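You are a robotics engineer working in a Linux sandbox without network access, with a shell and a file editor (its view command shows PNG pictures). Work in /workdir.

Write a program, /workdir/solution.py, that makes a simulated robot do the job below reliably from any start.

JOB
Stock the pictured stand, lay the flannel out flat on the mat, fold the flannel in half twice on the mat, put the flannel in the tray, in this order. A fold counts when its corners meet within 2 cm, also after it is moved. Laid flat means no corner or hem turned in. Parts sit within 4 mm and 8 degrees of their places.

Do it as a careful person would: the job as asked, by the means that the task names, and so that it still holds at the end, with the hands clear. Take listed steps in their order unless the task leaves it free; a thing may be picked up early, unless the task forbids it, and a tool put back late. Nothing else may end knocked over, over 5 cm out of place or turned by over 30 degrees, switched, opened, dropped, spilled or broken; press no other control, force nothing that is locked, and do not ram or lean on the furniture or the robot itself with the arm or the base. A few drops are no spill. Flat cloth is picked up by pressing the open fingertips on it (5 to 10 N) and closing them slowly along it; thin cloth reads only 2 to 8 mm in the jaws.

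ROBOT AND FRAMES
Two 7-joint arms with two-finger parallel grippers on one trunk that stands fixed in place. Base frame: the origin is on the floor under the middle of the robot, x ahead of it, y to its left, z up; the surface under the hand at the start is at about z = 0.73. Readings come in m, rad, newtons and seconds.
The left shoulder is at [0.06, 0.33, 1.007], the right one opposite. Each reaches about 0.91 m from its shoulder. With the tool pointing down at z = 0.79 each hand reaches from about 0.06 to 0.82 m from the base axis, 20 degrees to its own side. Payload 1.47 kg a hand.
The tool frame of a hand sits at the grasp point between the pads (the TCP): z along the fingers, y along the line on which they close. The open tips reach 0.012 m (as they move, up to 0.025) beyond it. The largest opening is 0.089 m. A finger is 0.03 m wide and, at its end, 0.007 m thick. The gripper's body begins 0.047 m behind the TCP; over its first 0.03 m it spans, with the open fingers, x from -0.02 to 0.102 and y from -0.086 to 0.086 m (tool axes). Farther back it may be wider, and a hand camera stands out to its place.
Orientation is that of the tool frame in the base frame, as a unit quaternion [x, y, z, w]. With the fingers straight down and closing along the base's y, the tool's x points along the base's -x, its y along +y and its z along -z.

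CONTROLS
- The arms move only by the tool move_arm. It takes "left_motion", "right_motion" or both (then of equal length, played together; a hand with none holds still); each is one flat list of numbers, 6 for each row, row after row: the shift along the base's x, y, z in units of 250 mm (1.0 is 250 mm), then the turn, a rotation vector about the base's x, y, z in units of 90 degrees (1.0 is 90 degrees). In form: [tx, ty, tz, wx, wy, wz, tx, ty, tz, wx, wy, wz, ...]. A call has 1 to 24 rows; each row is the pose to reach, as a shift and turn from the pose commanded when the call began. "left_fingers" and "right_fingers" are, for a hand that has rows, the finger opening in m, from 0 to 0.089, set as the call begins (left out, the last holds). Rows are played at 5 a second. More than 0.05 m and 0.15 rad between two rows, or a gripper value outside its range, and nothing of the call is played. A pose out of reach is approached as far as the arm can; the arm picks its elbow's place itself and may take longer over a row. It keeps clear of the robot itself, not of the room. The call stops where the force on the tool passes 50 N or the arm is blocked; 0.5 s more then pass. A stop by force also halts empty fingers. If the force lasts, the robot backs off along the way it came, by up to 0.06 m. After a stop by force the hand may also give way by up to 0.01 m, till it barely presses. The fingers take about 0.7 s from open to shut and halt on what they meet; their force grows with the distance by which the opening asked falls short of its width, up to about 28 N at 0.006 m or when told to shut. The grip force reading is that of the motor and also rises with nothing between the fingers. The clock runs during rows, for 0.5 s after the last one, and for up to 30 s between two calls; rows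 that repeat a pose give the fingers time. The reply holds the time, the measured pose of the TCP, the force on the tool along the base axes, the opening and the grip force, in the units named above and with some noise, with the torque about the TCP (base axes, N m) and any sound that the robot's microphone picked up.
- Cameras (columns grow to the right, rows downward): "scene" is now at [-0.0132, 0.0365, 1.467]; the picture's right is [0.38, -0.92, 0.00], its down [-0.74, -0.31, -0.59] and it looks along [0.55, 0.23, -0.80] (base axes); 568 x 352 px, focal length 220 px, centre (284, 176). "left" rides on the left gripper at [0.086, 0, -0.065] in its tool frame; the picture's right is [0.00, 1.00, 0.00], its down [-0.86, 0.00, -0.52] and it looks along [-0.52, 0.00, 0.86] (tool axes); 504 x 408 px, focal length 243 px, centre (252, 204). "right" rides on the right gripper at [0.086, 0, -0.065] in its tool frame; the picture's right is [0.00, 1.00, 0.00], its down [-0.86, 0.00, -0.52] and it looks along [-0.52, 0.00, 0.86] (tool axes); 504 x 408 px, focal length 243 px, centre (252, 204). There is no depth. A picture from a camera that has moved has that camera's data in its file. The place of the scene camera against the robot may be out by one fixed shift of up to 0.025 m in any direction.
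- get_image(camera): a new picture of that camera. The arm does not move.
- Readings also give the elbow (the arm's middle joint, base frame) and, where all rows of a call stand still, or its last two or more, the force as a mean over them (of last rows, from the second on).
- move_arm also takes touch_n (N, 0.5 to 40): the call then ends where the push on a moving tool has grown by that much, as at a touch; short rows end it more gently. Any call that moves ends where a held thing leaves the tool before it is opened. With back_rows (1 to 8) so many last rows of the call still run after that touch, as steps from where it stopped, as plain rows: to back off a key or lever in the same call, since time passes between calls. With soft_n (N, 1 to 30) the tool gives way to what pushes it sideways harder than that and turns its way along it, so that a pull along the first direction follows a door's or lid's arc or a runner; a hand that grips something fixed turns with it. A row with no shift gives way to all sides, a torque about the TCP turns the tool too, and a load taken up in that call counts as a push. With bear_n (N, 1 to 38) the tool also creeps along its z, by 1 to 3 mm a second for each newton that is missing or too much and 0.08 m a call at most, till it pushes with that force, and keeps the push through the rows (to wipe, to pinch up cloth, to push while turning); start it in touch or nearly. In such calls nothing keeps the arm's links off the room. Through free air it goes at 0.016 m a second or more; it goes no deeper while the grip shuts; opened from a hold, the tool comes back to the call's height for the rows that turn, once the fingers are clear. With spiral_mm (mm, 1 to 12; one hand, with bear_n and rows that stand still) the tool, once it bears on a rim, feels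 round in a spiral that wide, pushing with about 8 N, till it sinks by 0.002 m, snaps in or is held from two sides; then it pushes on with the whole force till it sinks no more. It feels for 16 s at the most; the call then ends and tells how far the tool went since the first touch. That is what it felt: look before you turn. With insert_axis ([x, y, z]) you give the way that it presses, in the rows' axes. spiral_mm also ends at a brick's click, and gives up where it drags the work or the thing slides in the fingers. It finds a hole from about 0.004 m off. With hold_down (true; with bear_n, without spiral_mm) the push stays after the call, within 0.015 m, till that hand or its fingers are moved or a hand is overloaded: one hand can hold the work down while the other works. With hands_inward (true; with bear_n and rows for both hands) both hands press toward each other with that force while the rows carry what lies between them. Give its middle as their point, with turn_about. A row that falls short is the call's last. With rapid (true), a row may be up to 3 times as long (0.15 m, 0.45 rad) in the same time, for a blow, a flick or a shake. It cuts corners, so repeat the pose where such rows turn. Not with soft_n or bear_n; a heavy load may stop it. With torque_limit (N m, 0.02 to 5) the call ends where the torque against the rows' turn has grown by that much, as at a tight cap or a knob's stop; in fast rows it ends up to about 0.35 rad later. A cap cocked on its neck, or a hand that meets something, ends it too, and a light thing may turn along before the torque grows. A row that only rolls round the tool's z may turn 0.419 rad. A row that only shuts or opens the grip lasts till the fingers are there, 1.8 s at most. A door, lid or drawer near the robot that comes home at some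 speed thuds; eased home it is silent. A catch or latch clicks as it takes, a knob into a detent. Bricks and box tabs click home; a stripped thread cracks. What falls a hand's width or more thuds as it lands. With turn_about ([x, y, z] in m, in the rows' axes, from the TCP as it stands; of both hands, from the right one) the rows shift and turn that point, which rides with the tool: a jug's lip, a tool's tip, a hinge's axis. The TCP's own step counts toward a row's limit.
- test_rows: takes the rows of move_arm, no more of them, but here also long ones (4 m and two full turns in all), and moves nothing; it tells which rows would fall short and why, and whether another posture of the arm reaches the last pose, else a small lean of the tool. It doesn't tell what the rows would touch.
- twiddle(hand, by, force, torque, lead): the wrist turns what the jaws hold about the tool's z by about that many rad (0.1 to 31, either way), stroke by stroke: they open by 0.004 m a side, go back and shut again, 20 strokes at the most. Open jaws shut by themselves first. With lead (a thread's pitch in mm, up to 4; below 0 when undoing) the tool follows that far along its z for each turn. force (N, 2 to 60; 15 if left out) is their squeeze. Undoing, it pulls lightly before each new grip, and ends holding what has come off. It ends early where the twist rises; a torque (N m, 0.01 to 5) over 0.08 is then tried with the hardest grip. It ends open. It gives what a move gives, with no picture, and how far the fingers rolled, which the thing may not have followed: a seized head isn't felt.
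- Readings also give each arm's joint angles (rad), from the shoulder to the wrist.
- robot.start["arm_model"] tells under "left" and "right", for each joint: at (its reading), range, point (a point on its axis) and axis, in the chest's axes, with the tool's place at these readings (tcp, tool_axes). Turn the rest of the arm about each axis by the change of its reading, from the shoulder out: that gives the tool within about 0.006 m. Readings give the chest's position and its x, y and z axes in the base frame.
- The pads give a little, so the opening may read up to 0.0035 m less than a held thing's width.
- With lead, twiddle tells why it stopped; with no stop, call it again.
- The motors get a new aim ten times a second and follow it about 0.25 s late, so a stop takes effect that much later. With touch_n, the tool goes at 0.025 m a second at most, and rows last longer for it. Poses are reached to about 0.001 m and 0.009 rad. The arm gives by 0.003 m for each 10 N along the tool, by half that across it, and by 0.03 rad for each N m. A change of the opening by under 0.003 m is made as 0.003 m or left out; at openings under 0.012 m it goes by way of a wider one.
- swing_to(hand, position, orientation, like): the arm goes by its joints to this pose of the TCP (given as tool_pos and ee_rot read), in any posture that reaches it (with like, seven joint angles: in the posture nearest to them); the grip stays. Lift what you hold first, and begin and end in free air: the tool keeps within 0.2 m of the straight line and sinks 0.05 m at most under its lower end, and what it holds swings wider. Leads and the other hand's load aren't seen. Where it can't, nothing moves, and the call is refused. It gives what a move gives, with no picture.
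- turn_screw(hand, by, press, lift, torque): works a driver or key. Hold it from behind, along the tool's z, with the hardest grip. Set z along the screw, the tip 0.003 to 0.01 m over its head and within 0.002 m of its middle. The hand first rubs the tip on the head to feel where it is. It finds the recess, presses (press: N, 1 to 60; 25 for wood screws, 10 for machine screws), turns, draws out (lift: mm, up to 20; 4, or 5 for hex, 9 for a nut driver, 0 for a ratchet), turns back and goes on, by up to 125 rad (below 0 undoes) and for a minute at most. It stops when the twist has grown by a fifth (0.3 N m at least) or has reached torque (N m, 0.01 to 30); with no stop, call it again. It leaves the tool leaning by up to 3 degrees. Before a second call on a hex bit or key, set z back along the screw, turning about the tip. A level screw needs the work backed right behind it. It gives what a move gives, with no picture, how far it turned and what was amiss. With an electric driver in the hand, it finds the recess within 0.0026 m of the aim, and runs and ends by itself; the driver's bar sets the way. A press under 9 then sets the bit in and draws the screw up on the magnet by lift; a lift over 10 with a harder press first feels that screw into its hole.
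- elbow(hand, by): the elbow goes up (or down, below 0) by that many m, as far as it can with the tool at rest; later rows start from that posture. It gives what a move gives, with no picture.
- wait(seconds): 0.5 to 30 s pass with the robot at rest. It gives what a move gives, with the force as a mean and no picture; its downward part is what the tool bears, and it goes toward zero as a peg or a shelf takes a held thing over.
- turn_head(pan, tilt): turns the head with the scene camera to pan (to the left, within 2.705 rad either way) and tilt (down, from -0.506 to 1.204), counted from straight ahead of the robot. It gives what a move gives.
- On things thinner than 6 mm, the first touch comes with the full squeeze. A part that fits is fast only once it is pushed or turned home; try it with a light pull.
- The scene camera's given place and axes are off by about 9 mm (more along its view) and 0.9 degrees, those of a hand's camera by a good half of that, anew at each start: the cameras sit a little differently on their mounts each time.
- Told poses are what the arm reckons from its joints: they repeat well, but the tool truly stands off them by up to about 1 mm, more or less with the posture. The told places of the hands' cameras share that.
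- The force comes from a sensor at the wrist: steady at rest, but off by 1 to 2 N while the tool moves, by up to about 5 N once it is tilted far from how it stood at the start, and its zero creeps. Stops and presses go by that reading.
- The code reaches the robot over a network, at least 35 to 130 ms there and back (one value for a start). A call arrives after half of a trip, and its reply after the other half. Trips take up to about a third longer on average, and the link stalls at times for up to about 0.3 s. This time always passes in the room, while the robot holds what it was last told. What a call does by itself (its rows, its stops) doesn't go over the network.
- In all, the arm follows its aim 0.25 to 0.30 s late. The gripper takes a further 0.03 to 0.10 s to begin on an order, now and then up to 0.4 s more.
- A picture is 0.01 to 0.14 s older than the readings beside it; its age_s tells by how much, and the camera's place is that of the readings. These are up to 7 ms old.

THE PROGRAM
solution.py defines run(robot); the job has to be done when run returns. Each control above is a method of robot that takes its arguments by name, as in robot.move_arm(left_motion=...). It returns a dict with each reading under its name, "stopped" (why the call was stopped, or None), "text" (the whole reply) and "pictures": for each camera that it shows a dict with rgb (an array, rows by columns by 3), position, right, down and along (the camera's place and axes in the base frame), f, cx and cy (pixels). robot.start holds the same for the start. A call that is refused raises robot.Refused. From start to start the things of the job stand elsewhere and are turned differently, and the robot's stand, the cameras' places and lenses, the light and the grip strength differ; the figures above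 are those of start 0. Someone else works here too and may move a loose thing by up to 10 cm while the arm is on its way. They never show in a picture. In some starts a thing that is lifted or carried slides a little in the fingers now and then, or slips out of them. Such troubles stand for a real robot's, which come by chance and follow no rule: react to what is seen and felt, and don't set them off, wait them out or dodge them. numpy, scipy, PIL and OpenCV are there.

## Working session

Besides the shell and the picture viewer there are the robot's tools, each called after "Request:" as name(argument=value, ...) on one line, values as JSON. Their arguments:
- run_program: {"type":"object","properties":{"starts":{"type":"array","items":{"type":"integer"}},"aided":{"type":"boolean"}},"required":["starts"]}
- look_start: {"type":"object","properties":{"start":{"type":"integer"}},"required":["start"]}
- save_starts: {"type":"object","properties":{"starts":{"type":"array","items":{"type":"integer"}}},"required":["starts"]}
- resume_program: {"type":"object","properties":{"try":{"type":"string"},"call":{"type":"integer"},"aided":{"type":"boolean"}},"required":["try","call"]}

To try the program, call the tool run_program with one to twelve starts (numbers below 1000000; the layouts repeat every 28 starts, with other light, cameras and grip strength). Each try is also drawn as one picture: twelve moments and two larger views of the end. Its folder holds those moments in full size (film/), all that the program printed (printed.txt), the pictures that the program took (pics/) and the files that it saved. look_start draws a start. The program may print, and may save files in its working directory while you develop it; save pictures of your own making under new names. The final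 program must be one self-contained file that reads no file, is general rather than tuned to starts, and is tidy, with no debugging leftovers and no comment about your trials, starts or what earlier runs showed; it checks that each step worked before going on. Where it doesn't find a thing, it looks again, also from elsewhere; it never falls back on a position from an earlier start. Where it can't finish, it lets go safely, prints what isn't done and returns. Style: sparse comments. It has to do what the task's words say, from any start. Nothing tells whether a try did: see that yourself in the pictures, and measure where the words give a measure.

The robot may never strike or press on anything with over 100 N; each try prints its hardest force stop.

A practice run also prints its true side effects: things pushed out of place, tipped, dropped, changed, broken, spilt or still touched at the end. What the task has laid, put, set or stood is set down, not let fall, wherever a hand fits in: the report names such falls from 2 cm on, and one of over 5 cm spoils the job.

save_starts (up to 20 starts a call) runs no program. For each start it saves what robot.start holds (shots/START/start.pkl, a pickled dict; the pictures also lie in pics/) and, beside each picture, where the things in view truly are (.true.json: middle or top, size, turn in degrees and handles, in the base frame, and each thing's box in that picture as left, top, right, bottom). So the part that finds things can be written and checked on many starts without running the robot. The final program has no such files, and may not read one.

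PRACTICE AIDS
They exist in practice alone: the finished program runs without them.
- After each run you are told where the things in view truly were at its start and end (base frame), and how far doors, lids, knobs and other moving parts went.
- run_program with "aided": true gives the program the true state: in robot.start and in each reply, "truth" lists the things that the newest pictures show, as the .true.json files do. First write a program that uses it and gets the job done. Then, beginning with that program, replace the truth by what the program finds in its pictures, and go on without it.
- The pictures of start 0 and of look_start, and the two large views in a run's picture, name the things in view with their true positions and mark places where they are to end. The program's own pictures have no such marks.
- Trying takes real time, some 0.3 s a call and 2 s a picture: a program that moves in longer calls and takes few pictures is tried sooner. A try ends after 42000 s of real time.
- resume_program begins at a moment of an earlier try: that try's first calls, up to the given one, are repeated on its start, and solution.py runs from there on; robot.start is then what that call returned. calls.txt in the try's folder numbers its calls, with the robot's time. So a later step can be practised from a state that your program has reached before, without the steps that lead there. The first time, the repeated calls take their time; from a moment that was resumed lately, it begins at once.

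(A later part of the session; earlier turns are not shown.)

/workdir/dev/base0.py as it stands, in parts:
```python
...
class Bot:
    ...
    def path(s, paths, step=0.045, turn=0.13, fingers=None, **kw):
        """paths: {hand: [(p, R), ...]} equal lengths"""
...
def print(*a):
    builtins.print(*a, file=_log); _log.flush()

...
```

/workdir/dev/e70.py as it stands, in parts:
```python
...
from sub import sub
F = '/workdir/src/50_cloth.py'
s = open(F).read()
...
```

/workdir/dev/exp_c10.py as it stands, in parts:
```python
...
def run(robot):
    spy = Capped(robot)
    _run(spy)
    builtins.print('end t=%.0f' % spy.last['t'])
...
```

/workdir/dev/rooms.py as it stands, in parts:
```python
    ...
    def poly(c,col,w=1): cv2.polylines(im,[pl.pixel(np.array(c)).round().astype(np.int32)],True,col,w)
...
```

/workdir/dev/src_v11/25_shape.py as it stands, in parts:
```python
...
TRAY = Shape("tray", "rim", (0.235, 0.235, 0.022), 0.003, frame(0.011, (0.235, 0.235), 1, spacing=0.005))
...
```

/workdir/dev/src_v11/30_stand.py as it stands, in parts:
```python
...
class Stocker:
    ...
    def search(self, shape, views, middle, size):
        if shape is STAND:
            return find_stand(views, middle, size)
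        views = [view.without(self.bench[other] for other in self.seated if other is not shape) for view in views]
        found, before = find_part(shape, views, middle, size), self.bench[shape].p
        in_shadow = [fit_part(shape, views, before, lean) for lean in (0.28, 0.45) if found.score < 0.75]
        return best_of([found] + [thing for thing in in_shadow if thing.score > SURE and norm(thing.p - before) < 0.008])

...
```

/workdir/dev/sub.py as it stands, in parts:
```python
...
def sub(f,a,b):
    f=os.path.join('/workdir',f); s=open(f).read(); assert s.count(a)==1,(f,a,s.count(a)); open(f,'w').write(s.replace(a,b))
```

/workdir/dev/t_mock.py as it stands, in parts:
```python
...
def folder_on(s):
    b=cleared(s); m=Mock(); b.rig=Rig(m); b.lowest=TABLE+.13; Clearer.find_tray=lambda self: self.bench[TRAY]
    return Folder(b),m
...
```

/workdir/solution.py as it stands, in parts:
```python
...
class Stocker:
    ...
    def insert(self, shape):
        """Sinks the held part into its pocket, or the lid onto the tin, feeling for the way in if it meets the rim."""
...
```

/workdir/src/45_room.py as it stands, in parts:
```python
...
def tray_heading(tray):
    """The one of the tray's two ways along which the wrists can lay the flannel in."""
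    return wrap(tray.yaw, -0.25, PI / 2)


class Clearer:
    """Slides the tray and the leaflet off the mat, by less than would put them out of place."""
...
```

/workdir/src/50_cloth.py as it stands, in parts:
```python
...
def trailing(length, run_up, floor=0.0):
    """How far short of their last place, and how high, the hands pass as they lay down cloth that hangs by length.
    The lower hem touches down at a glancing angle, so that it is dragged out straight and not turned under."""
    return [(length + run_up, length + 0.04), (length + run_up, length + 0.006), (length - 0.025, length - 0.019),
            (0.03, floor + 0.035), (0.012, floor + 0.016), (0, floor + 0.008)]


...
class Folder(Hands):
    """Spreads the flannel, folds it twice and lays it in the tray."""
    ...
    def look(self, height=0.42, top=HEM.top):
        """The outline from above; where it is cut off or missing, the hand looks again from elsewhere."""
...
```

```bash
cd /workdir; for r in 050 058 048; do grep -h "^hang" runs/${r}_*/log.txt 2>/dev/null | python3 -c "
import sys,re,numpy as np
out=[]
for l in sys.stdin:
    m=re.search(r'own (.*?) \[array\(\[(.*?)\]\)',l)
    c=np.array([[int(v) for v in p.split(',')] for p in m.group(1).split()]); t=np.array([float(v) for v in m.group(2).split(',')])*1000-[0,0,730]
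    z=np.sort(c[:,2]); o=np.argsort(c[:,2])
    if z[2]>250 and z[1]<40: out.append('%d:%d,%d(%d,%d)'%(t[2],z[0],z[1],c[o[0],0]-t[0],c[o[1],0]-t[0]))
print(len(out),' '.join(out[:70]))
"; done
```

```text
40 310:11,16(23,-14) 308:1,18(5,2) 308:12,18(-1,-1) 308:9,21(-4,-15) 308:12,13(1,-14) 308:4,25(11,9) 308:9,16(12,13) 309:1,4(-3,12) 307:8,12(9,3) 306:6,33(31,18) 307:6,12(2,3) 307:9,12(25,13) 307:13,13(12,12) 306:9,10(-4,-15) 309:6,30(14,18) 310:9,26(-5,7) 310:8,21(13,1) 309:8,24(5,-15) 306:3,38(11,40) 306:9,12(10,-10) 308:6,29(14,18) 308:6,16(9,-11) 308:7,25(-4,5) 309:8,10(5,6) 308:8,24(5,2) 308:9,14(3,-24) 308:3,20(5,-20) 308:10,17(-2,-9) 308:26,33(-9,8) 308:15,17(-2,17) 308:12,19(-11,18) 308:3,28(19,-1) 308:7,14(1,-3) 310:9,30(17,-38) 310:15,33(24,22) 308:7,13(0,3) 308:8,19(17,-12) 308:6,21(5,-12) 309:2,39(0,-33) 307:5,10(-4,12)
34 310:10,14(9,-2) 309:8,11(-35,-2) 308:5,22(2,13) 308:7,13(2,4) 308:11,14(-8,12) 307:3,32(13,21) 306:8,13(16,15) 307:1,10(2,-5) 307:5,35(13,46) 306:11,14(19,-16) 307:1,9(-1,-3) 309:1,31(5,12) 308:9,17(5,7) 308:13,14(10,4) 309:9,10(-6,-29) 308:5,10(-14,-26) 308:9,31(29,-11) 309:8,20(5,-14) 309:10,23(4,-3) 309:1,10(-6,-9) 308:7,30(-12,-2) 308:10,17(19,-3) 309:4,15(8,16) 306:1,25(24,1) 307:7,14(11,-3) 307:34,37(-22,-6) 307:12,30(3,5) 307:5,28(4,9) 308:6,10(2,7) 308:7,37(6,-9) 308:10,22(-8,-6) 307:6,11(12,-2) 308:5,21(4,1) 308:11,12(0,-2)
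28 307:4,36(8,-2) 307:6,26(15,4) 307:21,27(24,-24) 306:6,13(3,-1) 310:8,32(9,23) 307:5,28(14,-6) 307:14,31(18,13) 307:9,15(-11,7) 307:6,31(8,18) 307:9,9(-3,9) 306:8,16(-20,-33) 307:5,29(-19,19) 307:4,21(26,16) 307:1,8(-2,11) 307:4,21(28,-3) 306:5,13(2,5) 307:12,36(-17,17) 306:5,11(2,-7) 306:2,29(9,-4) 306:5,9(23,10) 307:5,10(10,-2) 307:3,39(2,18) 307:8,14(8,0) 307:5,9(16,-3) 307:1,7(-26,-14) 307:8,13(-22,-1) 306:11,16(16,38) 307:11,12(-14,-22)
```

```bash
cd /workdir; python3 - <<'EOF'
import sys; sys.path.insert(0,'dev')
from sub import sub
sub('src/50_cloth.py','''    return [(length + run_up, length + 0.04), (length + run_up, length + 0.006), (length - 0.025, length - 0.019),
            (0.03, floor + 0.035), (0.012, floor + 0.016), (0, floor + 0.008)]''','''    room = min(1.0, run_up / 0.08)
    return [(length + run_up, length + 0.04), (length + run_up, length + 0.006 * room), (length - 0.025, length - 0.011 - 0.008 * room),
            (0.03, floor + 0.035), (0.012, floor + 0.016), (0, floor + 0.008)]''')
EOF
python3 dev/t_mock10.py 7 exp_c10.py 2>&1 | grep -E '^    ' ; dev/build.sh && python3 -m pyflakes solution.py; cp solution.py dev/final_070.py; dev/build.sh dev/exp_c10.py; rm -rf dev/src_v12; cp -r src dev/src_v12
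```

```text
    is_flat True 12 s, 0.1 cpu
    spread True 61 s, 1.0 cpu
    first_fold True 33 s, 3.2 cpu
    second_fold True 46 s, 0.5 cpu
    press_crease True 18 s, 0.1 cpu
    stow True 36 s, 0.5 cpu
    spread True 53 s, 0.7 cpu
    spread True 57 s, 0.7 cpu
    spread True 49 s, 0.7 cpu
python3.13: No module named pyflakes
```

Request:
run_program(starts=[507,511,513,519,523,526,531,504,506,515,518,529], aided=true)

```text
start 507: the program ran to its end; ended at 370 s after 244 calls; force stops 0; side effects: none; picture: runs/070_start507/film.png
truly, at the start (base frame, m): polishing stand middle [0.585, 0.549, 0.751], turned 44.0 degrees; wax tin middle [0.429, 0.473, 0.756], turned -113.0 degrees; buffing block middle [0.282, 0.49, 0.759], turned 106.0 degrees; wax tin lid middle [0.31, 0.637, 0.745], turned 153.0 degrees; flannel middle [0.464, 0.219, 0.754], its own corners [[0.339, 0.212, 0.735], [0.4, 0.179, 0.731], [0.556, 0.175, 0.731], [0.456, 0.347, 0.731]], 21% lying open; mat top [0.45, 0.195, 0.73], turned -90.0 degrees; cloth tray top [0.372, -0.139, 0.734], turned -96.0 degrees; leaflet middle [0.692, 0.118, 0.863], turned -96.0 degrees; polishing board middle [0.441, 0.546, 0.735], turned -87.0 degrees; tray middle [0.372, -0.139, 0.741], turned -96.0 degrees
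truly, at the end (base frame, m): polishing stand middle [0.552, 0.569, 0.751], turned 66.0 degrees; buffing block middle [0.556, 0.578, 0.767], turned 67.0 degrees; rouge bar middle [0.58, 0.632, 0.775], turned 66.0 degrees; wax tin lid middle [0.53, 0.518, 0.779], turned 162.0 degrees; flannel middle [0.379, 0.244, 0.736], its own corners [[0.253, 0.055, 0.731], [0.533, 0.146, 0.733], [0.48, 0.442, 0.731], [0.207, 0.349, 0.731]], 80% lying open; mat top [0.45, 0.195, 0.73], turned -90.0 degrees; cloth tray top [0.373, -0.148, 0.734], turned -93.0 degrees; tray middle [0.373, -0.148, 0.741], turned -93.0 degrees; polishing board middle [0.442, 0.546, 0.735], turned -87.0 degrees
spare 0.0 body 0.142 press True
stocked t=216
flat 2.403 g2.1 g3.6 u66.7/s54.5/b11,15  2301 o0.80 z1,1,1,3 >0 t=366
end t=370

start 511: the program ran to its end; ended at 531 s after 384 calls; force stops 0; side effects: none; picture: runs/070_start511/film.png
truly, at the start (base frame, m): polishing stand middle [0.51, 0.739, 0.751], turned 68.0 degrees; wax tin middle [0.3, 0.522, 0.753], turned -128.0 degrees; buffing block middle [0.368, 0.649, 0.759], turned 68.0 degrees; rouge bar middle [0.317, 0.787, 0.741], turned -180.0 degrees; wax tin lid middle [0.258, 0.658, 0.745], turned -88.0 degrees; flannel middle [0.499, 0.252, 0.748], its own corners [[0.363, 0.293, 0.731], [0.414, 0.239, 0.731], [0.568, 0.157, 0.731], [0.559, 0.377, 0.731]], 32% lying open; mat top [0.45, 0.295, 0.73], turned -90.0 degrees; cloth tray top [0.398, -0.06, 0.734], turned -72.0 degrees; polishing board middle [0.425, 0.64, 0.735], turned -90.0 degrees; tray middle [0.398, -0.06, 0.741], turned -72.0 degrees; leaflet middle [0.782, 0.402, 0.863], turned -94.0 degrees
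truly, at the end (base frame, m): polishing stand middle [0.516, 0.66, 0.751], turned 68.0 degrees; wax tin middle [0.495, 0.608, 0.764], turned -134.0 degrees; buffing block middle [0.52, 0.668, 0.767], turned 68.0 degrees; rouge bar middle [0.542, 0.724, 0.775], turned -112.0 degrees; wax tin lid middle [0.495, 0.608, 0.779], turned -89.0 degrees; flannel middle [0.39, 0.263, 0.734], its own corners [[0.233, 0.124, 0.731], [0.488, 0.128, 0.731], [0.577, 0.413, 0.731], [0.244, 0.417, 0.731]], 88% lying open; mat top [0.45, 0.295, 0.73], turned -90.0 degrees; cloth tray top [0.397, -0.058, 0.734], turned -83.0 degrees; tray middle [0.397, -0.058, 0.741], turned -83.0 degrees; polishing board middle [0.425, 0.64, 0.735], turned -90.0 degrees
spare 0.022 body 0.142 press True
stocked t=422
flat 3.303 g2.9 g2.9 u46.5/s11.5/b6,30  2301 o0.88 z1,1,1,1 >0 t=528
end t=531

start 513: the program ran to its end; ended at 353 s after 231 calls; force stops 0; side effects: none; picture: runs/070_start513/film.png
truly, at the start (base frame, m): polishing stand middle [0.544, 0.441, 0.751], turned 112.0 degrees; wax tin middle [0.351, 0.54, 0.756], turned 143.0 degrees; buffing block middle [0.47, 0.633, 0.759], turned -161.0 degrees; rouge bar middle [0.32, 0.615, 0.767], turned -33.0 degrees; wax tin lid middle [0.262, 0.484, 0.743], turned 64.0 degrees; flannel middle [0.437, 0.196, 0.755], its own corners [[0.329, 0.242, 0.745], [0.361, 0.18, 0.731], [0.507, 0.123, 0.731], [0.498, 0.309, 0.731]], 18% lying open; mat top [0.45, 0.195, 0.73], turned -90.0 degrees; cloth tray top [0.412, -0.164, 0.734], turned -92.0 degrees; leaflet middle [0.727, 0.088, 0.863], turned -75.0 degrees; tray middle [0.412, -0.164, 0.741], turned -92.0 degrees
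truly, at the end (base frame, m): polishing stand middle [0.518, 0.49, 0.751], turned 158.0 degrees; wax tin middle [0.569, 0.468, 0.764], turned 135.0 degrees; buffing block middle [0.511, 0.493, 0.767], turned 158.0 degrees; rouge bar middle [0.456, 0.515, 0.775], turned -22.0 degrees; wax tin lid middle [0.569, 0.468, 0.779], turned 58.0 degrees; flannel middle [0.372, 0.218, 0.734], its own corners [[0.243, 0.027, 0.731], [0.567, 0.105, 0.735], [0.436, 0.401, 0.731], [0.217, 0.319, 0.731]], 89% lying open; mat top [0.45, 0.195, 0.73], turned -90.0 degrees; cloth tray top [0.412, -0.164, 0.734], turned -92.0 degrees; polishing board middle [0.435, 0.534, 0.735], turned -86.0 degrees; tray middle [0.412, -0.164, 0.741], turned -92.0 degrees
spare 0.0 body 0.146 press False
stocked t=223
flat 2.303 g1.6 g4.4 u60.2/s1.0/b9,15  2301 o0.89 z1,1,1,5 >0 t=349
end t=353

start 519: the program ran to its end; ended at 363 s after 236 calls; force stops 0; side effects: none; picture: runs/070_start519/film.png
truly, at the start (base frame, m): polishing stand middle [0.6, 0.54, 0.751], turned 39.0 degrees; wax tin middle [0.442, 0.63, 0.756], turned -46.0 degrees; buffing block middle [0.331, 0.449, 0.755], turned 58.0 degrees; rouge bar middle [0.363, 0.568, 0.767], turned 170.0 degrees; wax tin lid middle [0.422, 0.529, 0.745], turned -180.0 degrees; flannel middle [0.496, 0.233, 0.753], its own corners [[0.376, 0.248, 0.744], [0.426, 0.195, 0.731], [0.583, 0.183, 0.731], [0.514, 0.351, 0.731]], 19% lying open; mat top [0.45, 0.195, 0.73], turned -90.0 degrees; cloth tray top [0.368, -0.178, 0.734], turned -97.0 degrees; polishing board middle [0.437, 0.55, 0.735], turned -105.0 degrees; tray middle [0.368, -0.178, 0.741], turned -97.0 degrees; leaflet middle [0.775, 0.096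, 0.863], turned -79.0 degrees
truly, at the end (base frame, m): polishing stand middle [0.569, 0.537, 0.751], turned 65.0 degrees; wax tin middle [0.544, 0.486, 0.764], turned -22.0 degrees; buffing block middle [0.572, 0.545, 0.767], turned 65.0 degrees; rouge bar middle [0.598, 0.599, 0.775], turned 155.0 degrees; wax tin lid middle [0.544, 0.486, 0.779], turned -178.0 degrees; flannel middle [0.388, 0.225, 0.736], its own corners [[0.259, 0.04, 0.731], [0.58, 0.114, 0.738], [0.414, 0.38, 0.731], [0.22, 0.346, 0.754]], 82% lying open; mat top [0.45, 0.195, 0.73], turned -90.0 degrees; cloth tray top [0.368, -0.178, 0.734], turned -97.0 degrees; tray middle [0.368, -0.178, 0.741], turned -97.0 degrees; polishing board middle [0.437, 0.55, 0.735], turned -105.0 degrees
spare 0.022 body 0.146 press True
stocked t=231
flat 2.303 g1.7 g2.9 u75.2/s34.1/b7,27  2301 o0.82 z1,24,1,8 >0 t=359
end t=363

start 523: the program ran to its end; ended at 424 s after 304 calls; force stops 0; side effects: none; picture: runs/070_start523/film.png
truly, at the start (base frame, m): polishing stand middle [0.572, 0.571, 0.751], turned 75.0 degrees; wax tin middle [0.44, 0.71, 0.756], turned 8.0 degrees; buffing block middle [0.39, 0.601, 0.759], turned -10.0 degrees; wax tin lid middle [0.276, 0.694, 0.745], turned 57.0 degrees; flannel middle [0.528, 0.27, 0.754], its own corners [[0.41, 0.323, 0.735], [0.451, 0.265, 0.731], [0.589, 0.185, 0.731], [0.602, 0.365, 0.731]], 20% lying open; mat top [0.45, 0.295, 0.73], turned -90.0 degrees; cloth tray top [0.406, 0.062, 0.734], turned -92.0 degrees; tray middle [0.406, 0.062, 0.741], turned -92.0 degrees
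truly, at the end (base frame, m): polishing stand middle [0.554, 0.608, 0.751], turned 75.0 degrees; buffing block middle [0.557, 0.617, 0.767], turned 75.0 degrees; wax tin lid middle [0.539, 0.554, 0.779], turned 58.0 degrees; flannel middle [0.351, 0.298, 0.736], its own corners [[0.259, 0.501, 0.731], [0.308, 0.232, 0.731], [0.458, 0.156, 0.739], [0.532, 0.39, 0.733]], 69% lying open; mat top [0.45, 0.295, 0.73], turned -90.0 degrees; cloth tray top [0.404, 0.024, 0.734], turned -91.0 degrees; polishing board middle [0.432, 0.624, 0.735], turned -87.0 degrees; tray middle [0.404, 0.024, 0.741], turned -91.0 degrees
spare 0.0 body 0.142 press True
stocked t=249
flat 5.902 g2.7 g0.0 u257.0/s6.4/b25,20  3002 o0.23 z5,7,7,1 >0 t=344
flat 6.601 g2.7 g2.7 u107.0/s52.7/b8,16  3012 o0.69 z3,1,1,9 >0 t=421
end t=424

start 526: the program ran to its end; ended at 355 s after 242 calls; force stops 0; side effects: none; picture: runs/070_start526/film.png
truly, at the start (base frame, m): polishing stand middle [0.606, 0.518, 0.751], turned -134.0 degrees; wax tin middle [0.446, 0.54, 0.754], turned -86.0 degrees; buffing block middle [0.292, 0.39, 0.755], turned -77.0 degrees; rouge bar middle [0.435, 0.456, 0.767], turned -171.0 degrees; wax tin lid middle [0.317, 0.488, 0.745], turned 132.0 degrees; flannel middle [0.44, 0.084, 0.749], its own corners [[0.307, 0.129, 0.734], [0.361, 0.061, 0.733], [0.498, 0.001, 0.731], [0.481, 0.194, 0.731]], 27% lying open; mat top [0.45, 0.145, 0.73], turned -90.0 degrees; cloth tray top [0.42, -0.125, 0.734], turned -101.0 degrees; polishing board middle [0.468, 0.429, 0.735], turned -81.0 degrees; leaflet middle [0.73, 0.031, 0.863], turned -97.0 degrees; tray middle [0.42, -0.125, 0.741], turned -101.0 degrees
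truly, at the end (base frame, m): polishing stand middle [0.554, 0.476, 0.751], turned -122.0 degrees; wax tin middle [0.584, 0.523, 0.764], turned -88.0 degrees; buffing block middle [0.55, 0.468, 0.767], turned -122.0 degrees; rouge bar middle [0.519, 0.418, 0.775], turned -122.0 degrees; wax tin lid middle [0.584, 0.523, 0.779], turned 130.0 degrees; flannel middle [0.421, 0.16, 0.732], its own corners [[0.262, -0.016, 0.731], [0.577, 0.016, 0.75], [0.581, 0.337, 0.731], [0.278, 0.311, 0.731]], 97% lying open; mat top [0.45, 0.145, 0.73], turned -90.0 degrees; cloth tray top [0.42, -0.165, 0.734], turned -89.0 degrees; tray middle [0.42, -0.165, 0.741], turned -89.0 degrees; polishing board middle [0.469, 0.429, 0.735], turned -81.0 degrees
spare 0.022 body 0.142 press False
stocked t=206
flat 2.903 g2.1 g2.7 u17.4/s11.9/b9,11  2301 o0.97 z1,1,1,20 >0 t=351
end t=355

start 531: the program ran to its end; ended at 360 s after 244 calls; force stops 0; side effects: none; picture: runs/070_start531/film.png
truly, at the start (base frame, m): polishing stand middle [0.437, 0.444, 0.751], turned -91.0 degrees; wax tin middle [0.244, 0.567, 0.752], turned 116.0 degrees; buffing block middle [0.259, 0.472, 0.759], turned 176.0 degrees; rouge bar middle [0.315, 0.452, 0.767], turned 91.0 degrees; wax tin lid middle [0.59, 0.551, 0.745], turned 24.0 degrees; flannel middle [0.46, 0.222, 0.75], its own corners [[0.332, 0.216, 0.731], [0.394, 0.187, 0.731], [0.548, 0.163, 0.731], [0.477, 0.353, 0.731]], 24% lying open; mat top [0.45, 0.195, 0.73], turned -90.0 degrees; cloth tray top [0.38, -0.036, 0.734], turned -88.0 degrees; tray middle [0.38, -0.036, 0.741], turned -88.0 degrees; leaflet middle [0.706, 0.125, 0.863], turned -75.0 degrees
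truly, at the end (base frame, m): polishing stand middle [0.436, 0.502, 0.751], turned -91.0 degrees; wax tin middle [0.438, 0.558, 0.764], turned 116.0 degrees; buffing block middle [0.436, 0.493, 0.767], turned 89.0 degrees; rouge bar middle [0.436, 0.434, 0.775], turned 89.0 degrees; wax tin lid middle [0.438, 0.558, 0.779], turned 22.0 degrees; flannel middle [0.355, 0.219, 0.733], its own corners [[0.557, 0.328, 0.731], [0.488, 0.131, 0.735], [0.267, 0.111, 0.731], [0.231, 0.402, 0.731]], 77% lying open; mat top [0.45, 0.195, 0.73], turned -90.0 degrees; cloth tray top [0.378, -0.075, 0.734], turned -90.0 degrees; polishing board middle [0.42, 0.523, 0.735], turned -99.0 degrees; tray middle [0.378, -0.075, 0.741], turned -90.0 degrees
spare 0.0 body 0.146 press True
stocked t=202
flat 2.623 g2.7 g2.4 u70.7/s6.2/b22,3  0321 o0.77 z1,1,1,5 >0 t=356
end t=360

start 504: the program ran to its end; ended at 330 s after 226 calls; force stops 0; side effects: none; picture: runs/070_start504/film.png
truly, at the start (base frame, m): polishing stand middle [0.632, 0.645, 0.751], turned -30.0 degrees; wax tin middle [0.445, 0.584, 0.756], turned -62.0 degrees; buffing block middle [0.362, 0.487, 0.756], turned -48.0 degrees; rouge bar middle [0.512, 0.53, 0.767], turned 122.0 degrees; wax tin lid middle [0.323, 0.665, 0.745], turned 9.0 degrees; flannel middle [0.484, 0.218, 0.748], its own corners [[0.351, 0.205, 0.731], [0.416, 0.176, 0.731], [0.568, 0.163, 0.731], [0.491, 0.354, 0.731]], 30% lying open; mat top [0.5, 0.245, 0.73], turned -90.0 degrees; cloth tray top [0.451, -0.131, 0.734], turned -93.0 degrees; tray middle [0.451, -0.131, 0.741], turned -93.0 degrees; polishing board middle [0.478, 0.598, 0.735], turned -93.0 degrees
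truly, at the end (base frame, m): polishing stand middle [0.559, 0.635, 0.751], turned -31.0 degrees; wax tin middle [0.511, 0.663, 0.764], turned -63.0 degrees; buffing block middle [0.568, 0.631, 0.767], turned -30.0 degrees; rouge bar middle [0.618, 0.6, 0.775], turned 150.0 degrees; wax tin lid middle [0.511, 0.663, 0.779], turned 8.0 degrees; flannel middle [0.449, 0.2, 0.735], its own corners [[0.281, 0.07, 0.731], [0.547, 0.033, 0.731], [0.645, 0.333, 0.731], [0.315, 0.355, 0.731]], 78% lying open; mat top [0.5, 0.245, 0.73], turned -90.0 degrees; cloth tray top [0.451, -0.131, 0.734], turned -93.0 degrees; tray middle [0.451, -0.131, 0.741], turned -93.0 degrees; polishing board middle [0.478, 0.598, 0.735], turned -93.0 degrees
spare 0.022 body 0.146 press True
stocked t=236
flat 3.403 g3.2 g2.8 u72.8/s23.4/b5,14  2301 o0.78 z1,1,1,1 >0 t=325
end t=330

start 506: the program ran to its end; ended at 456 s after 301 calls; force stops 1, the hardest at 50 N; side effects: none; picture: runs/070_start506/film.png
truly, at the start (base frame, m): polishing stand middle [0.592, 0.573, 0.751], turned -136.0 degrees; wax tin middle [0.395, 0.549, 0.756], turned -3.0 degrees; buffing block middle [0.389, 0.421, 0.756], turned -62.0 degrees; rouge bar middle [0.267, 0.687, 0.741], turned 6.0 degrees; wax tin lid middle [0.273, 0.497, 0.745], turned 4.0 degrees; flannel middle [0.453, 0.226, 0.751], its own corners [[0.32, 0.219, 0.733], [0.379, 0.179, 0.731], [0.519, 0.161, 0.731], [0.471, 0.356, 0.731]], 28% lying open; mat top [0.45, 0.195, 0.73], turned -90.0 degrees; cloth tray top [0.437, -0.099, 0.734], turned -80.0 degrees; tray middle [0.437, -0.099, 0.741], turned -80.0 degrees; leaflet middle [0.753, 0.24, 0.863], turned -93.0 degrees
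truly, at the end (base frame, m): polishing stand middle [0.529, 0.565, 0.751], turned -124.0 degrees; wax tin middle [0.561, 0.611, 0.764], turned 9.0 degrees; buffing block middle [0.525, 0.557, 0.767], turned -124.0 degrees; rouge bar middle [0.492, 0.509, 0.775], turned 56.0 degrees; wax tin lid middle [0.561, 0.611, 0.779], turned 1.0 degrees; flannel middle [0.434, 0.225, 0.731], its own corners [[0.274, 0.05, 0.731], [0.601, 0.073, 0.735], [0.592, 0.404, 0.731], [0.289, 0.373, 0.731]], 97% lying open; mat top [0.45, 0.195, 0.73], turned -90.0 degrees; cloth tray top [0.438, -0.138, 0.734], turned -89.0 degrees; polishing board middle [0.428, 0.541, 0.735], turned -89.0 degrees; tray middle [0.438, -0.138, 0.741], turned -89.0 degrees
spare 0.0 body 0.142 press False
stocked t=320
flat 3.003 g2.1 g2.5 u13.7/s13.9/b6,6  2301 o0.97 z1,1,1,5 >0 t=452
end t=456

start 515: the program ran to its end; ended at 444 s after 316 calls; force stops 0; side effects: none; picture: runs/070_start515/film.png
truly, at the start (base frame, m): polishing stand middle [0.487, 0.754, 0.75], turned -57.0 degrees; wax tin middle [0.304, 0.59, 0.756], turned 176.0 degrees; buffing block middle [0.504, 0.589, 0.759], turned 116.0 degrees; rouge bar middle [0.262, 0.78, 0.741], turned 178.0 degrees; wax tin lid middle [0.326, 0.724, 0.745], turned 113.0 degrees; flannel middle [0.538, 0.325, 0.753], its own corners [[0.417, 0.348, 0.745], [0.469, 0.295, 0.731], [0.631, 0.265, 0.731], [0.558, 0.435, 0.735]], 19% lying open; mat top [0.45, 0.295, 0.73], turned -90.0 degrees; cloth tray top [0.47, 0.02, 0.734], turned -80.0 degrees; tray middle [0.47, 0.02, 0.741], turned -80.0 degrees
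truly, at the end (base frame, m): polishing stand middle [0.486, 0.71, 0.751], turned -12.0 degrees; buffing block middle [0.495, 0.708, 0.767], turned 168.0 degrees; rouge bar middle [0.552, 0.696, 0.775], turned -102.0 degrees; wax tin lid middle [0.43, 0.721, 0.779], turned 117.0 degrees; flannel middle [0.347, 0.342, 0.737], its own corners [[0.224, 0.171, 0.74], [0.504, 0.198, 0.737], [0.455, 0.523, 0.731], [0.208, 0.469, 0.754]], 75% lying open; mat top [0.45, 0.295, 0.73], turned -90.0 degrees; cloth tray top [0.471, -0.019, 0.734], turned -90.0 degrees; polishing board middle [0.425, 0.641, 0.735], turned -90.0 degrees; tray middle [0.471, -0.019, 0.741], turned -90.0 degrees
spare 0.022 body 0.142 press True
stocked t=276
flat 5.7 g0.0 g2.7 u265.4/s28.9/b2,3  2302 o0.20 z1,5,1,1 >0 t=362
flat 2.203 g2.7 g3.1 u82.9/s6.3/b-4,11  2301 o0.75 z1,24,10,7 >0 t=441
end t=444

start 518: the program ran to its end; ended at 369 s after 255 calls; force stops 0; side effects: none; picture: runs/070_start518/film.png
truly, at the start (base frame, m): polishing stand middle [0.581, 0.645, 0.75], turned 93.0 degrees; wax tin middle [0.422, 0.709, 0.753], turned 68.0 degrees; buffing block middle [0.413, 0.578, 0.759], turned 36.0 degrees; rouge bar middle [0.373, 0.502, 0.767], turned -65.0 degrees; wax tin lid middle [0.326, 0.588, 0.745], turned -116.0 degrees; flannel middle [0.475, 0.293, 0.751], its own corners [[0.346, 0.301, 0.735], [0.396, 0.266, 0.731], [0.542, 0.213, 0.731], [0.522, 0.406, 0.732]], 25% lying open; mat top [0.45, 0.245, 0.73], turned -90.0 degrees; cloth tray top [0.383, 0.001, 0.734], turned -97.0 degrees; tray middle [0.383, 0.001, 0.741], turned -97.0 degrees; leaflet middle [0.727, 0.257, 0.863], turned -90.0 degrees; polishing board middle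 [0.406, 0.593, 0.735], turned -93.0 degrees
truly, at the end (base frame, m): polishing stand middle [0.538, 0.605, 0.751], turned 93.0 degrees; wax tin middle [0.541, 0.548, 0.764], turned 73.0 degrees; buffing block middle [0.538, 0.614, 0.767], turned 93.0 degrees; rouge bar middle [0.535, 0.672, 0.775], turned -87.0 degrees; wax tin lid middle [0.541, 0.548, 0.779], turned -114.0 degrees; flannel middle [0.345, 0.326, 0.734], its own corners [[0.221, 0.128, 0.734], [0.523, 0.209, 0.744], [0.446, 0.527, 0.741], [0.3, 0.43, 0.731]], 77% lying open; mat top [0.45, 0.245, 0.73], turned -90.0 degrees; cloth tray top [0.383, -0.04, 0.734], turned -91.0 degrees; polishing board middle [0.406, 0.593, 0.735], turned -93.0 degrees; tray middle [0.383, -0.04, 0.741], turned -91.0 degrees
spare 0.0 body 0.146 press True
stocked t=223
flat 4.103 g2.9 g1.9 u104.1/s48.5/b-2,8  2301 o0.77 z11,1,4,14 >0 t=365
end t=368

start 529: the program ran to its end; ended at 339 s after 247 calls; force stops 0; side effects: none; picture: runs/070_start529/film.png
truly, at the start (base frame, m): polishing stand middle [0.594, 0.561, 0.751], turned -80.0 degrees; wax tin middle [0.322, 0.442, 0.756], turned -27.0 degrees; buffing block middle [0.47, 0.442, 0.759], turned -103.0 degrees; rouge bar middle [0.372, 0.628, 0.767], turned 69.0 degrees; wax tin lid middle [0.277, 0.555, 0.744], turned -14.0 degrees; flannel middle [0.433, 0.182, 0.754], its own corners [[0.319, 0.221, 0.743], [0.352, 0.161, 0.731], [0.495, 0.105, 0.731], [0.474, 0.294, 0.737]], 19% lying open; mat top [0.45, 0.195, 0.73], turned -90.0 degrees; cloth tray top [0.415, -0.053, 0.734], turned -109.0 degrees; tray middle [0.415, -0.053, 0.741], turned -109.0 degrees; polishing board middle [0.443, 0.516, 0.735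], turned -98.0 degrees
truly, at the end (base frame, m): polishing stand middle [0.565, 0.518, 0.751], turned -81.0 degrees; buffing block middle [0.567, 0.509, 0.767], turned -81.0 degrees; rouge bar middle [0.576, 0.45, 0.775], turned 100.0 degrees; wax tin lid middle [0.556, 0.573, 0.779], turned -15.0 degrees; flannel middle [0.442, 0.233, 0.731], its own corners [[0.263, 0.082, 0.731], [0.585, 0.057, 0.74], [0.624, 0.386, 0.731], [0.293, 0.41, 0.732]], 98% lying open; mat top [0.45, 0.195, 0.73], turned -90.0 degrees; cloth tray top [0.416, -0.091, 0.734], turned -92.0 degrees; polishing board middle [0.443, 0.516, 0.735], turned -98.0 degrees; tray middle [0.416, -0.091, 0.741], turned -92.0 degrees
spare 0.022 body 0.146 press False
stocked t=220
flat 2.003 g36.3 g2.5 g11.2 u7.1/s4.1/b3,4 c8.5  2301 o0.98 z1,2,1,10 >0 t=335
end t=339
```

```bash
cd /workdir; tail -25 runs/070_start507/log.txt | cut -c1-220; echo; tail -12 runs/070_start529/log.txt | cut -c1-220; python3 dev/r2.py 2>&1 | tail -14; cat dev/r2.py
```

```text
spot [-0.0375  0.0191] Spot(middle=array([0.4129, 0.2134]), way=array([-1.,  0.]), run_up=np.float64(0.03949986897781926)) 
choose 2.48 [('right', array([0.3378, 0.2058]), np.float64(-2.79), np.False_, 'c0[1, 6, 5]'), ('left', array([0.4538, 0.3495]), np.float64(-1.55), np.True_, 'c3[2, -3, 1]')]
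near right [-2.1414 -1.1173] c0[3, 7, 5]
  shut [0.0021]
pinch True ['right'] [0.0021]
near left [ 5.0211 -0.0621] c3[-3, -2, 1]
  aloft left 0.7
  shut [0.0036]
pinch True ['left'] [0.0036]
stretched 0.1843896832531862 0.316420394250245 0.0036 0.0021
outline 0.804 uneven 66.7 [0.3508 0.3091] open 0.8 top 0.768  own 253,55,1 533,146,3 480,442,1 207,349,1 fill 0.832 True
flat 66.7 54.5 [ 4. 11.  8. 15.]
STEP lay the flannel out flat -> 0 t=366
The flannel is not folded and in the tray: can't multiply sequence by non-int of type 'numpy.bool'.
Traceback (most recent call last):
  File "solution.py", line 2253, in run
    worker.run()
    ~~~~~~~~~~^^
  File "solution.py", line 2228, in run
    finished = step.do(outline)
  File "solution.py", line 2079, in spread
    dbg("spot", spot.middle - self.bench[MAT].p[:2], spot, "doubled" * self.doubled)
                                                           ~~~~~~~~~~^~~~~~~~~~~~~~
TypeError: can't multiply sequence by non-int of type 'numpy.bool'


The flannel is not folded and in the tray: can't multiply sequence by non-int of type 'numpy.bool'.
Traceback (most recent call last):
  File "solution.py", line 2253, in run
    worker.run()
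    ~~~~~~~~~~^^
  File "solution.py", line 2228, in run
    finished = step.do(outline)
  File "solution.py", line 2079, in spread
    dbg("spot", spot.middle - self.bench[MAT].p[:2], spot, "doubled" * self.doubled)
                                                           ~~~~~~~~~~^~~~~~~~~~~~~~
TypeError: can't multiply sequence by non-int of type 'numpy.bool'

060_start435 15 [38.  6.  0.] -79.0 -85.0
062_start450 2 [26.  0.  0.] -93.0 -90.0
062_start451 3 [31. -1.  0.] -96.0 -92.0
062_start460 12 [38. -3.  0.] -99.0 -93.0
062_start462 14 [28.  1.  0.] -90.0 -90.0
062_start470 22 [34. -1.  0.] -97.0 -92.0
069_start479 3 [33. -2.  0.] -97.0 -92.0
069_start485 9 [47. 12.  0.] -75.0 -82.0
069_start486 10 [42. -9.  0.] -103.0 -97.0
069_start489 13 [31. -1.  0.] -95.0 -91.0
069_start491 15 [38.  6.  0.] -79.0 -85.0
069_start497 21 [43. 10.  0.] -74.0 -82.0
069_start498 22 [31. -1.  0.] -97.0 -92.0
069_start503 27 [45. 11.  0.] -75.0 -82.0
exec(open('/workdir/dev/lib.py').read())
for r in sorted(glob.glob('/workdir/runs/0[56]*_start*')):
    if not glob.glob(r + '/log.txt') or 'pushed' not in open(r + '/log.txt').read(): continue
    ts = []
    for f in sorted(glob.glob(r + '/p*.pkl')):
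        t = pickle.load(open(f, 'rb'))['truth']
        for n in t:
            if 'leaflet' in n or 'instr' in n or 'card' in n: ts.append(t[n])
    if ts:
        k = 'centre' if 'centre' in ts[0] else 'top'
        print(r[-12:], int(r.split('start')[-1]) % 28, np.round((np.array(ts[-1][k]) - ts[0][k]) * 1000), ts[0]['yaw'], ts[-1]['yaw'])
```

```bash
cd /workdir; python3 - <<'EOF'
import sys; sys.path.insert(0,'dev')
from sub import sub
sub('src/50_cloth.py','spot, "doubled" * self.doubled)','spot, self.doubled)')
sub('dev/r2.py',"runs/0[56]*_start*","runs/07*_start*")
EOF
python3 dev/r2.py; grep -n " \* (" src/50_cloth.py dev/exp_c10.py | grep -E '"|\]' | cut -c1-200
cat >> dev/t_mock10.py <<'EOF'
builtins.print('--- loop')
shapes=[Box(mat,0.3,.2,.2).box,Box(mat,0,.335,.3).box,Box(mat,0,.335,.17).box,Box(mat,0,.335,.335).box,Box(mat,0,.335,.17).box,Box(mat-[.05,.05],0,.17,.17).box,Box(mat-[.05,.05],0,.2,.17).box,
        Box(mat,0,.335,.17).box,Box(mat,0,.335,.335).box,Box(mat,0,.335,.17).box,Box(mat-[.05,.05],0,.17,.17).box,Box(mat-[.05,.05],0,.17,.17).box,Box(f.bench[TRAY].p[:2],tray_heading(f.bench[TRAY]),.17,.17).box]
f,m=folder_on(int(sys.argv[1])); look=Folder.look
def nxt(self,*a):
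    m.poly=shapes.pop(0); self.place=m.poly.mean(0); return look(self,*a)
Folder.look=nxt; Clearer.run=lambda s:0
try: f.run()
except IndexError: builtins.print('shapes used up')
EOF
python3 dev/t_mock10.py 7 exp_c10.py 2>&1 | sed -n '/--- loop/,$p' | grep -E '>[0-9]|Error|line|shapes' | cut -c1-150; grep -c . runs/070_start511/log.txt; grep -E "^(grasp|press|lid|sits|moving|!!)" runs/070_start511/log.txt | cut -c1-160; echo; grep -E "^(grasp|press|lid|sits|moving|!!)" runs/070_start506/log.txt | cut -c1-160
```

```text
070_start506 2 [39.  1.  0.] -93.0 -90.0
070_start507 3 [39.  0.  0.] -96.0 -90.0
070_start513 9 [42.  6.  0.] -75.0 -83.0
070_start518 14 [39.  1.  0.] -90.0 -90.0
070_start519 15 [40.  3.  0.] -79.0 -87.0
070_start526 22 [36.  2.  0.] -97.0 -90.0
070_start531 27 [41.  6.  0.] -75.0 -82.0
src/50_cloth.py:75:        swept = pose.point(grid((-0.017, 0, 0.017), np.linspace(-1, 1, 9) * (pinch.bite.gap / 2 + 0.009), [tip_reach(0)]))
src/50_cloth.py:320:                place = place + 0.025 * (attempt + 1) * unit(outline.points[~outline.seen].mean(0) - place)
src/50_cloth.py:341:            stretch = rises(norm((far_right - SHOULDER["right"])[:2]), 0.685, 0.703) * (length == SIDE)
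src/50_cloth.py:342:            handiness = 2 * np.abs(middle[:2] - self.HANDY).sum() + 0.5 * (abs(turn) + stretch) + 10 * max(0, middle[1] - 0.3)
src/50_cloth.py:353:            along = heading(angle_of(tip.ways[side]) + side * (rolled * tip.angle / 2 + twist))
src/50_cloth.py:367:        middle = spot.middle + left_of(spot.way) * (pair["left"].inset - pair["right"].inset) / 2
src/50_cloth.py:380:                stops[hand].append(Stop(places[hand], top[hand].height * rise, pair[hand].yaw + share * (top[hand].yaw - pair[hand].yaw)))
src/50_cloth.py:400:            cost += 0.3 * turn - 1.5 * (first == "right" and bool(self.curled) and not (joins(self.curled, a) or joins(self.curled, b)))
src/50_cloth.py:417:            stop = Stop(self.holding[first.hand].held + away * shift, 0.02 + 0.012 * (shift > 0), first.yaw)
src/50_cloth.py:500:        aside = left_of(spot.way) * (sum(pinch.offset for pinch in pair.values()) @ turned(-turn).apply(vec(left_of(spot.way), 0))[:2]) / 2
src/50_cloth.py:507:            path = [((1 - share) * (left + right) / 2 + share * path[0][0], path[0][1], share * turn) for share in shares] + path
dev/exp_c10.py:49:        builtins.print(name, ' '.join(LINE), BASE['size'] * (name != 'flat'), text, 'z' + mm(c[:, 2] - TABLE), '>%d' % a[3], a[4], flush=True)
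outline 0.361 uneven 214.2 [0.201  0.2013]  fill 1.000 True
outline 0.902 uneven 35.0 [0.3   0.336]  fill 1.004 True
flat 2.5 g4.2 g4.2 u35.0/s0.0/b2,2  A9 x9,0,5,5 y-1,0,-7,-7 z-729,-728,-727,-727 >0 t=77
outline 0.510 uneven 165.8 [0.1692 0.336 ]  fill 1.007 True
flat 0.0 g4.2 g4.2 u165.8/s0.0/b1,1  A9 x9,0,5,5 y-1,0,-7,-7 z-729,-728,-727,-727 >0 t=147
outline 1.003 uneven 1.4 [0.3336 0.336 ]  fill 1.004 True
flat -1. g4.2 g4.2 u1.4/s0.1/b2,2 c1.1 c0.4  A9 x9,0,5,5 y-1,0,-7,-7 z-729,-728,-727,-727 >1 t=226
outline 0.504 uneven 167.0 [0.168  0.3336]  fill 1.009 True
fold1 g4.2,4.2 hang919,917,916,916 168,334 f.009 A9 x9,0,5,5 y-1,0,-7,-7 z-729,-728,-727,-727 >2 t=272
outline 0.251 uneven 251.0 [0.1668 0.1678]  fill 1.006 True
fold2 g4.2 g4.2 hang914,913,911,911 167,168 f.006 A9 x9,0,5,5 y-1,0,-7,-7 z-729,-728,-727,-727 >3 t=327
outline 0.295 uneven 236.1 [0.1668 0.1968]  fill 1.009 True
press  167,197 f.009 A9 x9,0,5,5 y-1,0,-7,-7 z-729,-728,-727,-727 >0 t=354
outline 0.510 uneven 165.8 [0.1692 0.336 ]  fill 1.007 True
flat TOP -0. g4.2 g4.2 u165.8/s0.0/b1,1  A9 x9,0,5,5 y-1,0,-7,-7 z-729,-728,-727,-727 >0 t=421
outline 1.003 uneven 1.4 [0.3336 0.336 ]  fill 1.004 True
flat TOP -1. g4.2 g4.2 u1.4/s0.1/b2,2 c1.1 c0.4  A9 x9,0,5,5 y-1,0,-7,-7 z-729,-728,-727,-727 >1 t=488
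outline 0.504 uneven 167.0 [0.168  0.3336]  fill 1.009 True
fold1 g4.2,4.2 hang919,917,916,916 168,334 f.009 A9 x9,0,5,5 y-1,0,-7,-7 z-729,-728,-727,-727 >2 t=533
outline 0.251 uneven 251.0 [0.1668 0.1678]  fill 1.006 True
fold2 g4.2 g4.2 hang914,913,911,911 167,168 f.006 A9 x9,0,5,5 y-1,0,-7,-7 z-729,-728,-727,-727 >3 t=588
outline 0.251 uneven 251.0 [0.1668 0.1678]  fill 1.006 True
press  167,168 f.006 A9 x9,0,5,5 y-1,0,-7,-7 z-729,-728,-727,-727 >4 t=616
outline 0.245 uneven 253.1 [0.1658 0.1658]  fill 0.998 True
stow d30 g4.2,4.2 hang922,920,919,919 166,166 f.998 A9 x9,0,5,5 y-1,0,-7,-7 z-729,-728,-727,-727 >4 t=662
shapes used up
132
lid 0.71 [[ 0.5  0.3 -2.8] t17.7/22]
moving stand [ 0.0045 -0.0791  0.0006] -4.440892098500626e-16
grasp tin True [0.3011 0.5152 0.7756] -1.5414755728392162 [-0.0123  0.2915] 0.052 0.5215619726568812
grasp tin True [0.3158 0.5793 0.7798] -1.570799190222584 [-0. -0.] 0.052 0.48655914968332986
sits tin 0.7833061090742064 [0.2659 0.6057 0.96  ] 0.21337272130771207 [[ 0.  -0.4 -0.4] t0.0/0]
grasp lid True [0.2522 0.6628 0.7665] -0.7950430065112419 [ 0.3062 -0.1861] 0.055 0.0679399358601998
grasp lid True [0.2539 0.6615 0.7669] -0.52335831844628 [ 0.2187 -0.1207] 0.055 0.11222067037281418
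grasp lid True [0.2515 0.6638 0.7666] -0.808544195190315 [ 0.3162 -0.2393] 0.055 0.10227786838034855
grasp lid True [0.2517 0.663  0.7664] -0.7527678243659555 [ 0.3369 -0.1959] 0.055 0.14338845891888574
grasp lid True [0.2532 0.6614 0.7663] -0.5471351768858481 [ 0.2749 -0.1086] 0.055 0.13438654943761957
grasp lid True [0.2512 0.6617 0.7666] -0.9971923211412532 [ 0.1792 -0.1868] 0.055 0.08161461045646143
grasp lid True [0.2496 0.6587 0.7627] -3.138837961031129 [ 0.2559 -0.0429] 0.055 0.5038296113740014
sits lid 0.7858370534411717 [ 0.3615 -0.0939  0.4046] 0.47902275828749646 [[-0.2  0.  -1.1] t0.1/0]
lid touch -0.0002304504719491396
press 15 -0.0010304504719491625 [-4.39 -2.87 13.27] 
press 24 -0.0022304504719491414 [-7.79 -4.9  21.8 ] heard: snap
grasp block True [0.3689 0.649  0.7832] -1.9502064406404807 [-0.  0.] 0.05 0.2356851828798031
grasp block True [0.3128 0.5695 0.7823] -2.0441824685407264 [-0. -0.] 0.05 0.22636137302757411
sits block 0.7783052129458771 [ 0.2705 -0.8478  0.489 ] 0.019320359836416032 [[ 0.2  0.7 -0.6] t0.1/0 y0.1]
grasp rouge False [0.3174 0.7703 0.7626] -1.5635438601763099 [-0.0051  0.7   ] 0.022 2.5800718924530015
grasp rouge True [0.3119 0.6992 0.7959] -1.5816068438237174 [ 0. -0.] 0.022 0.07889886957707332
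sits rouge 0.8193504124847422 [ 1.0071  0.3739 -0.1723] 0.29116051660349046 [[ 0.1 -1.   0.3] t0.1/180 y0.2]
sits lid 0.6788268310146747 [0.4284 0.2787 0.2129] 0.3949633014020311 [[ 1.  -0.   0.4] t0.0/0]
sits block 0.8169073439415595 [ 0.2191 -0.5179  0.472 ] 0.00858168609661699 [[ 0.2  0.3 -0.1] t0.0/0 y0.1]
sits rouge 0.7803406953735152 [ 0.7105  0.6065 -0.3518] 0.06387893413773185 [[ 0.1 -1.4  0.4] t0.0/180 y0.1]

lid 0.74 [[ 2.  -0.1  0.8] t9.9/0]
moving stand [-0.0641 -0.0106  0.0011] 0.1999999999999993
grasp tin True [0.3951 0.5491 0.7794] -2.0943952331380595 [-0. -0.] 0.052 0.4919219519785668
sits tin 0.8611079274898695 [-0.2623 -0.1227  1.0191] 0.4476544822423056 [[ 1.1  0.1 -1.4] t0.1/0]
grasp lid True [0.2738 0.4966 0.7656] -1.0471973734955617 [ 0. -0.] 0.055 0.0010971443894447468
sits lid 0.690614200310342 [1.0113 0.1616 0.4705] 0.2760114898762162 [[-0.9 -0.5 -1.8] t0.0/0]
lid touch 0.00037632385511054967
press 15 -0.00032367614488948426 [-5.9  -2.66 12.3 ] 
press 24 -0.0015236761448894631 [-10.11  -4.61  21.85] heard: snap
grasp block True [0.39   0.4147 0.7776] -1.0914561633947883 [0.0097 0.2759] 0.05 0.3895722725370555
sits block 0.7927093904863988 [ 0.7052 -0.3096  0.4041] 0.10560140069670822 [[-0.9 -0.1 -1.3] t0.0/0 y-0.3]
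grasp rouge False [0.2692 0.6709 0.7628] -1.4730193004521541 [-0.0683  0.6967] 0.022 2.5794000569377866
!! 158 ['release', 'set_down'] ['left hand out of reach, approached as far as the arm can: row 3 (row 3: joint 1 at its end (1 is at the shoulder); short by 0.0
!! 160 ['travel', 'unwind'] ['left hand out of reach, approached as far as the arm can: row 1 (row 1: joint 1 at its end (1 is at the shoulder); short by 0.034 
!! 161 ['swing', 'travel'] ['stopped (left hand): the force on the tool passed its limit at 50 N (the readings are from after the stop); the commanded pose is n
grasp rouge False [0.3325 0.599  0.7722] -0.030616273462399146 [ 0.6997 -0.0214] 0.022 2.6478320822122
grasp rouge True [0.3595 0.5898 0.7961] -2.3770267027801832 [-0. -0.] 0.022 0.03980807093098471
sits rouge 0.8293038554486228 [ 0.4483  0.1935 -0.076 ] 0.2675202222391419 [[-0.3 -0.2 -0.6] t0.1/0 y-0.2]
sits lid 0.7374287340160304 [-0.2618 -0.2111  0.7214] 0.4294158351014007 [[ 0.1  0.1 -0.3] t0.0/0]
sits block 0.7934932505799842 [ 0.9174 -0.2482  0.9041] 0.095086705192917 [[-0.4  0.3 -0.8] t0.0/0 y-0.2]
sits rouge 0.8879714128793681 [ 0.6482  0.2221 -0.1127] 0.2729440718043541 [[-0.3 -0.  -0.3] t0.0/0 y-0.2]
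```

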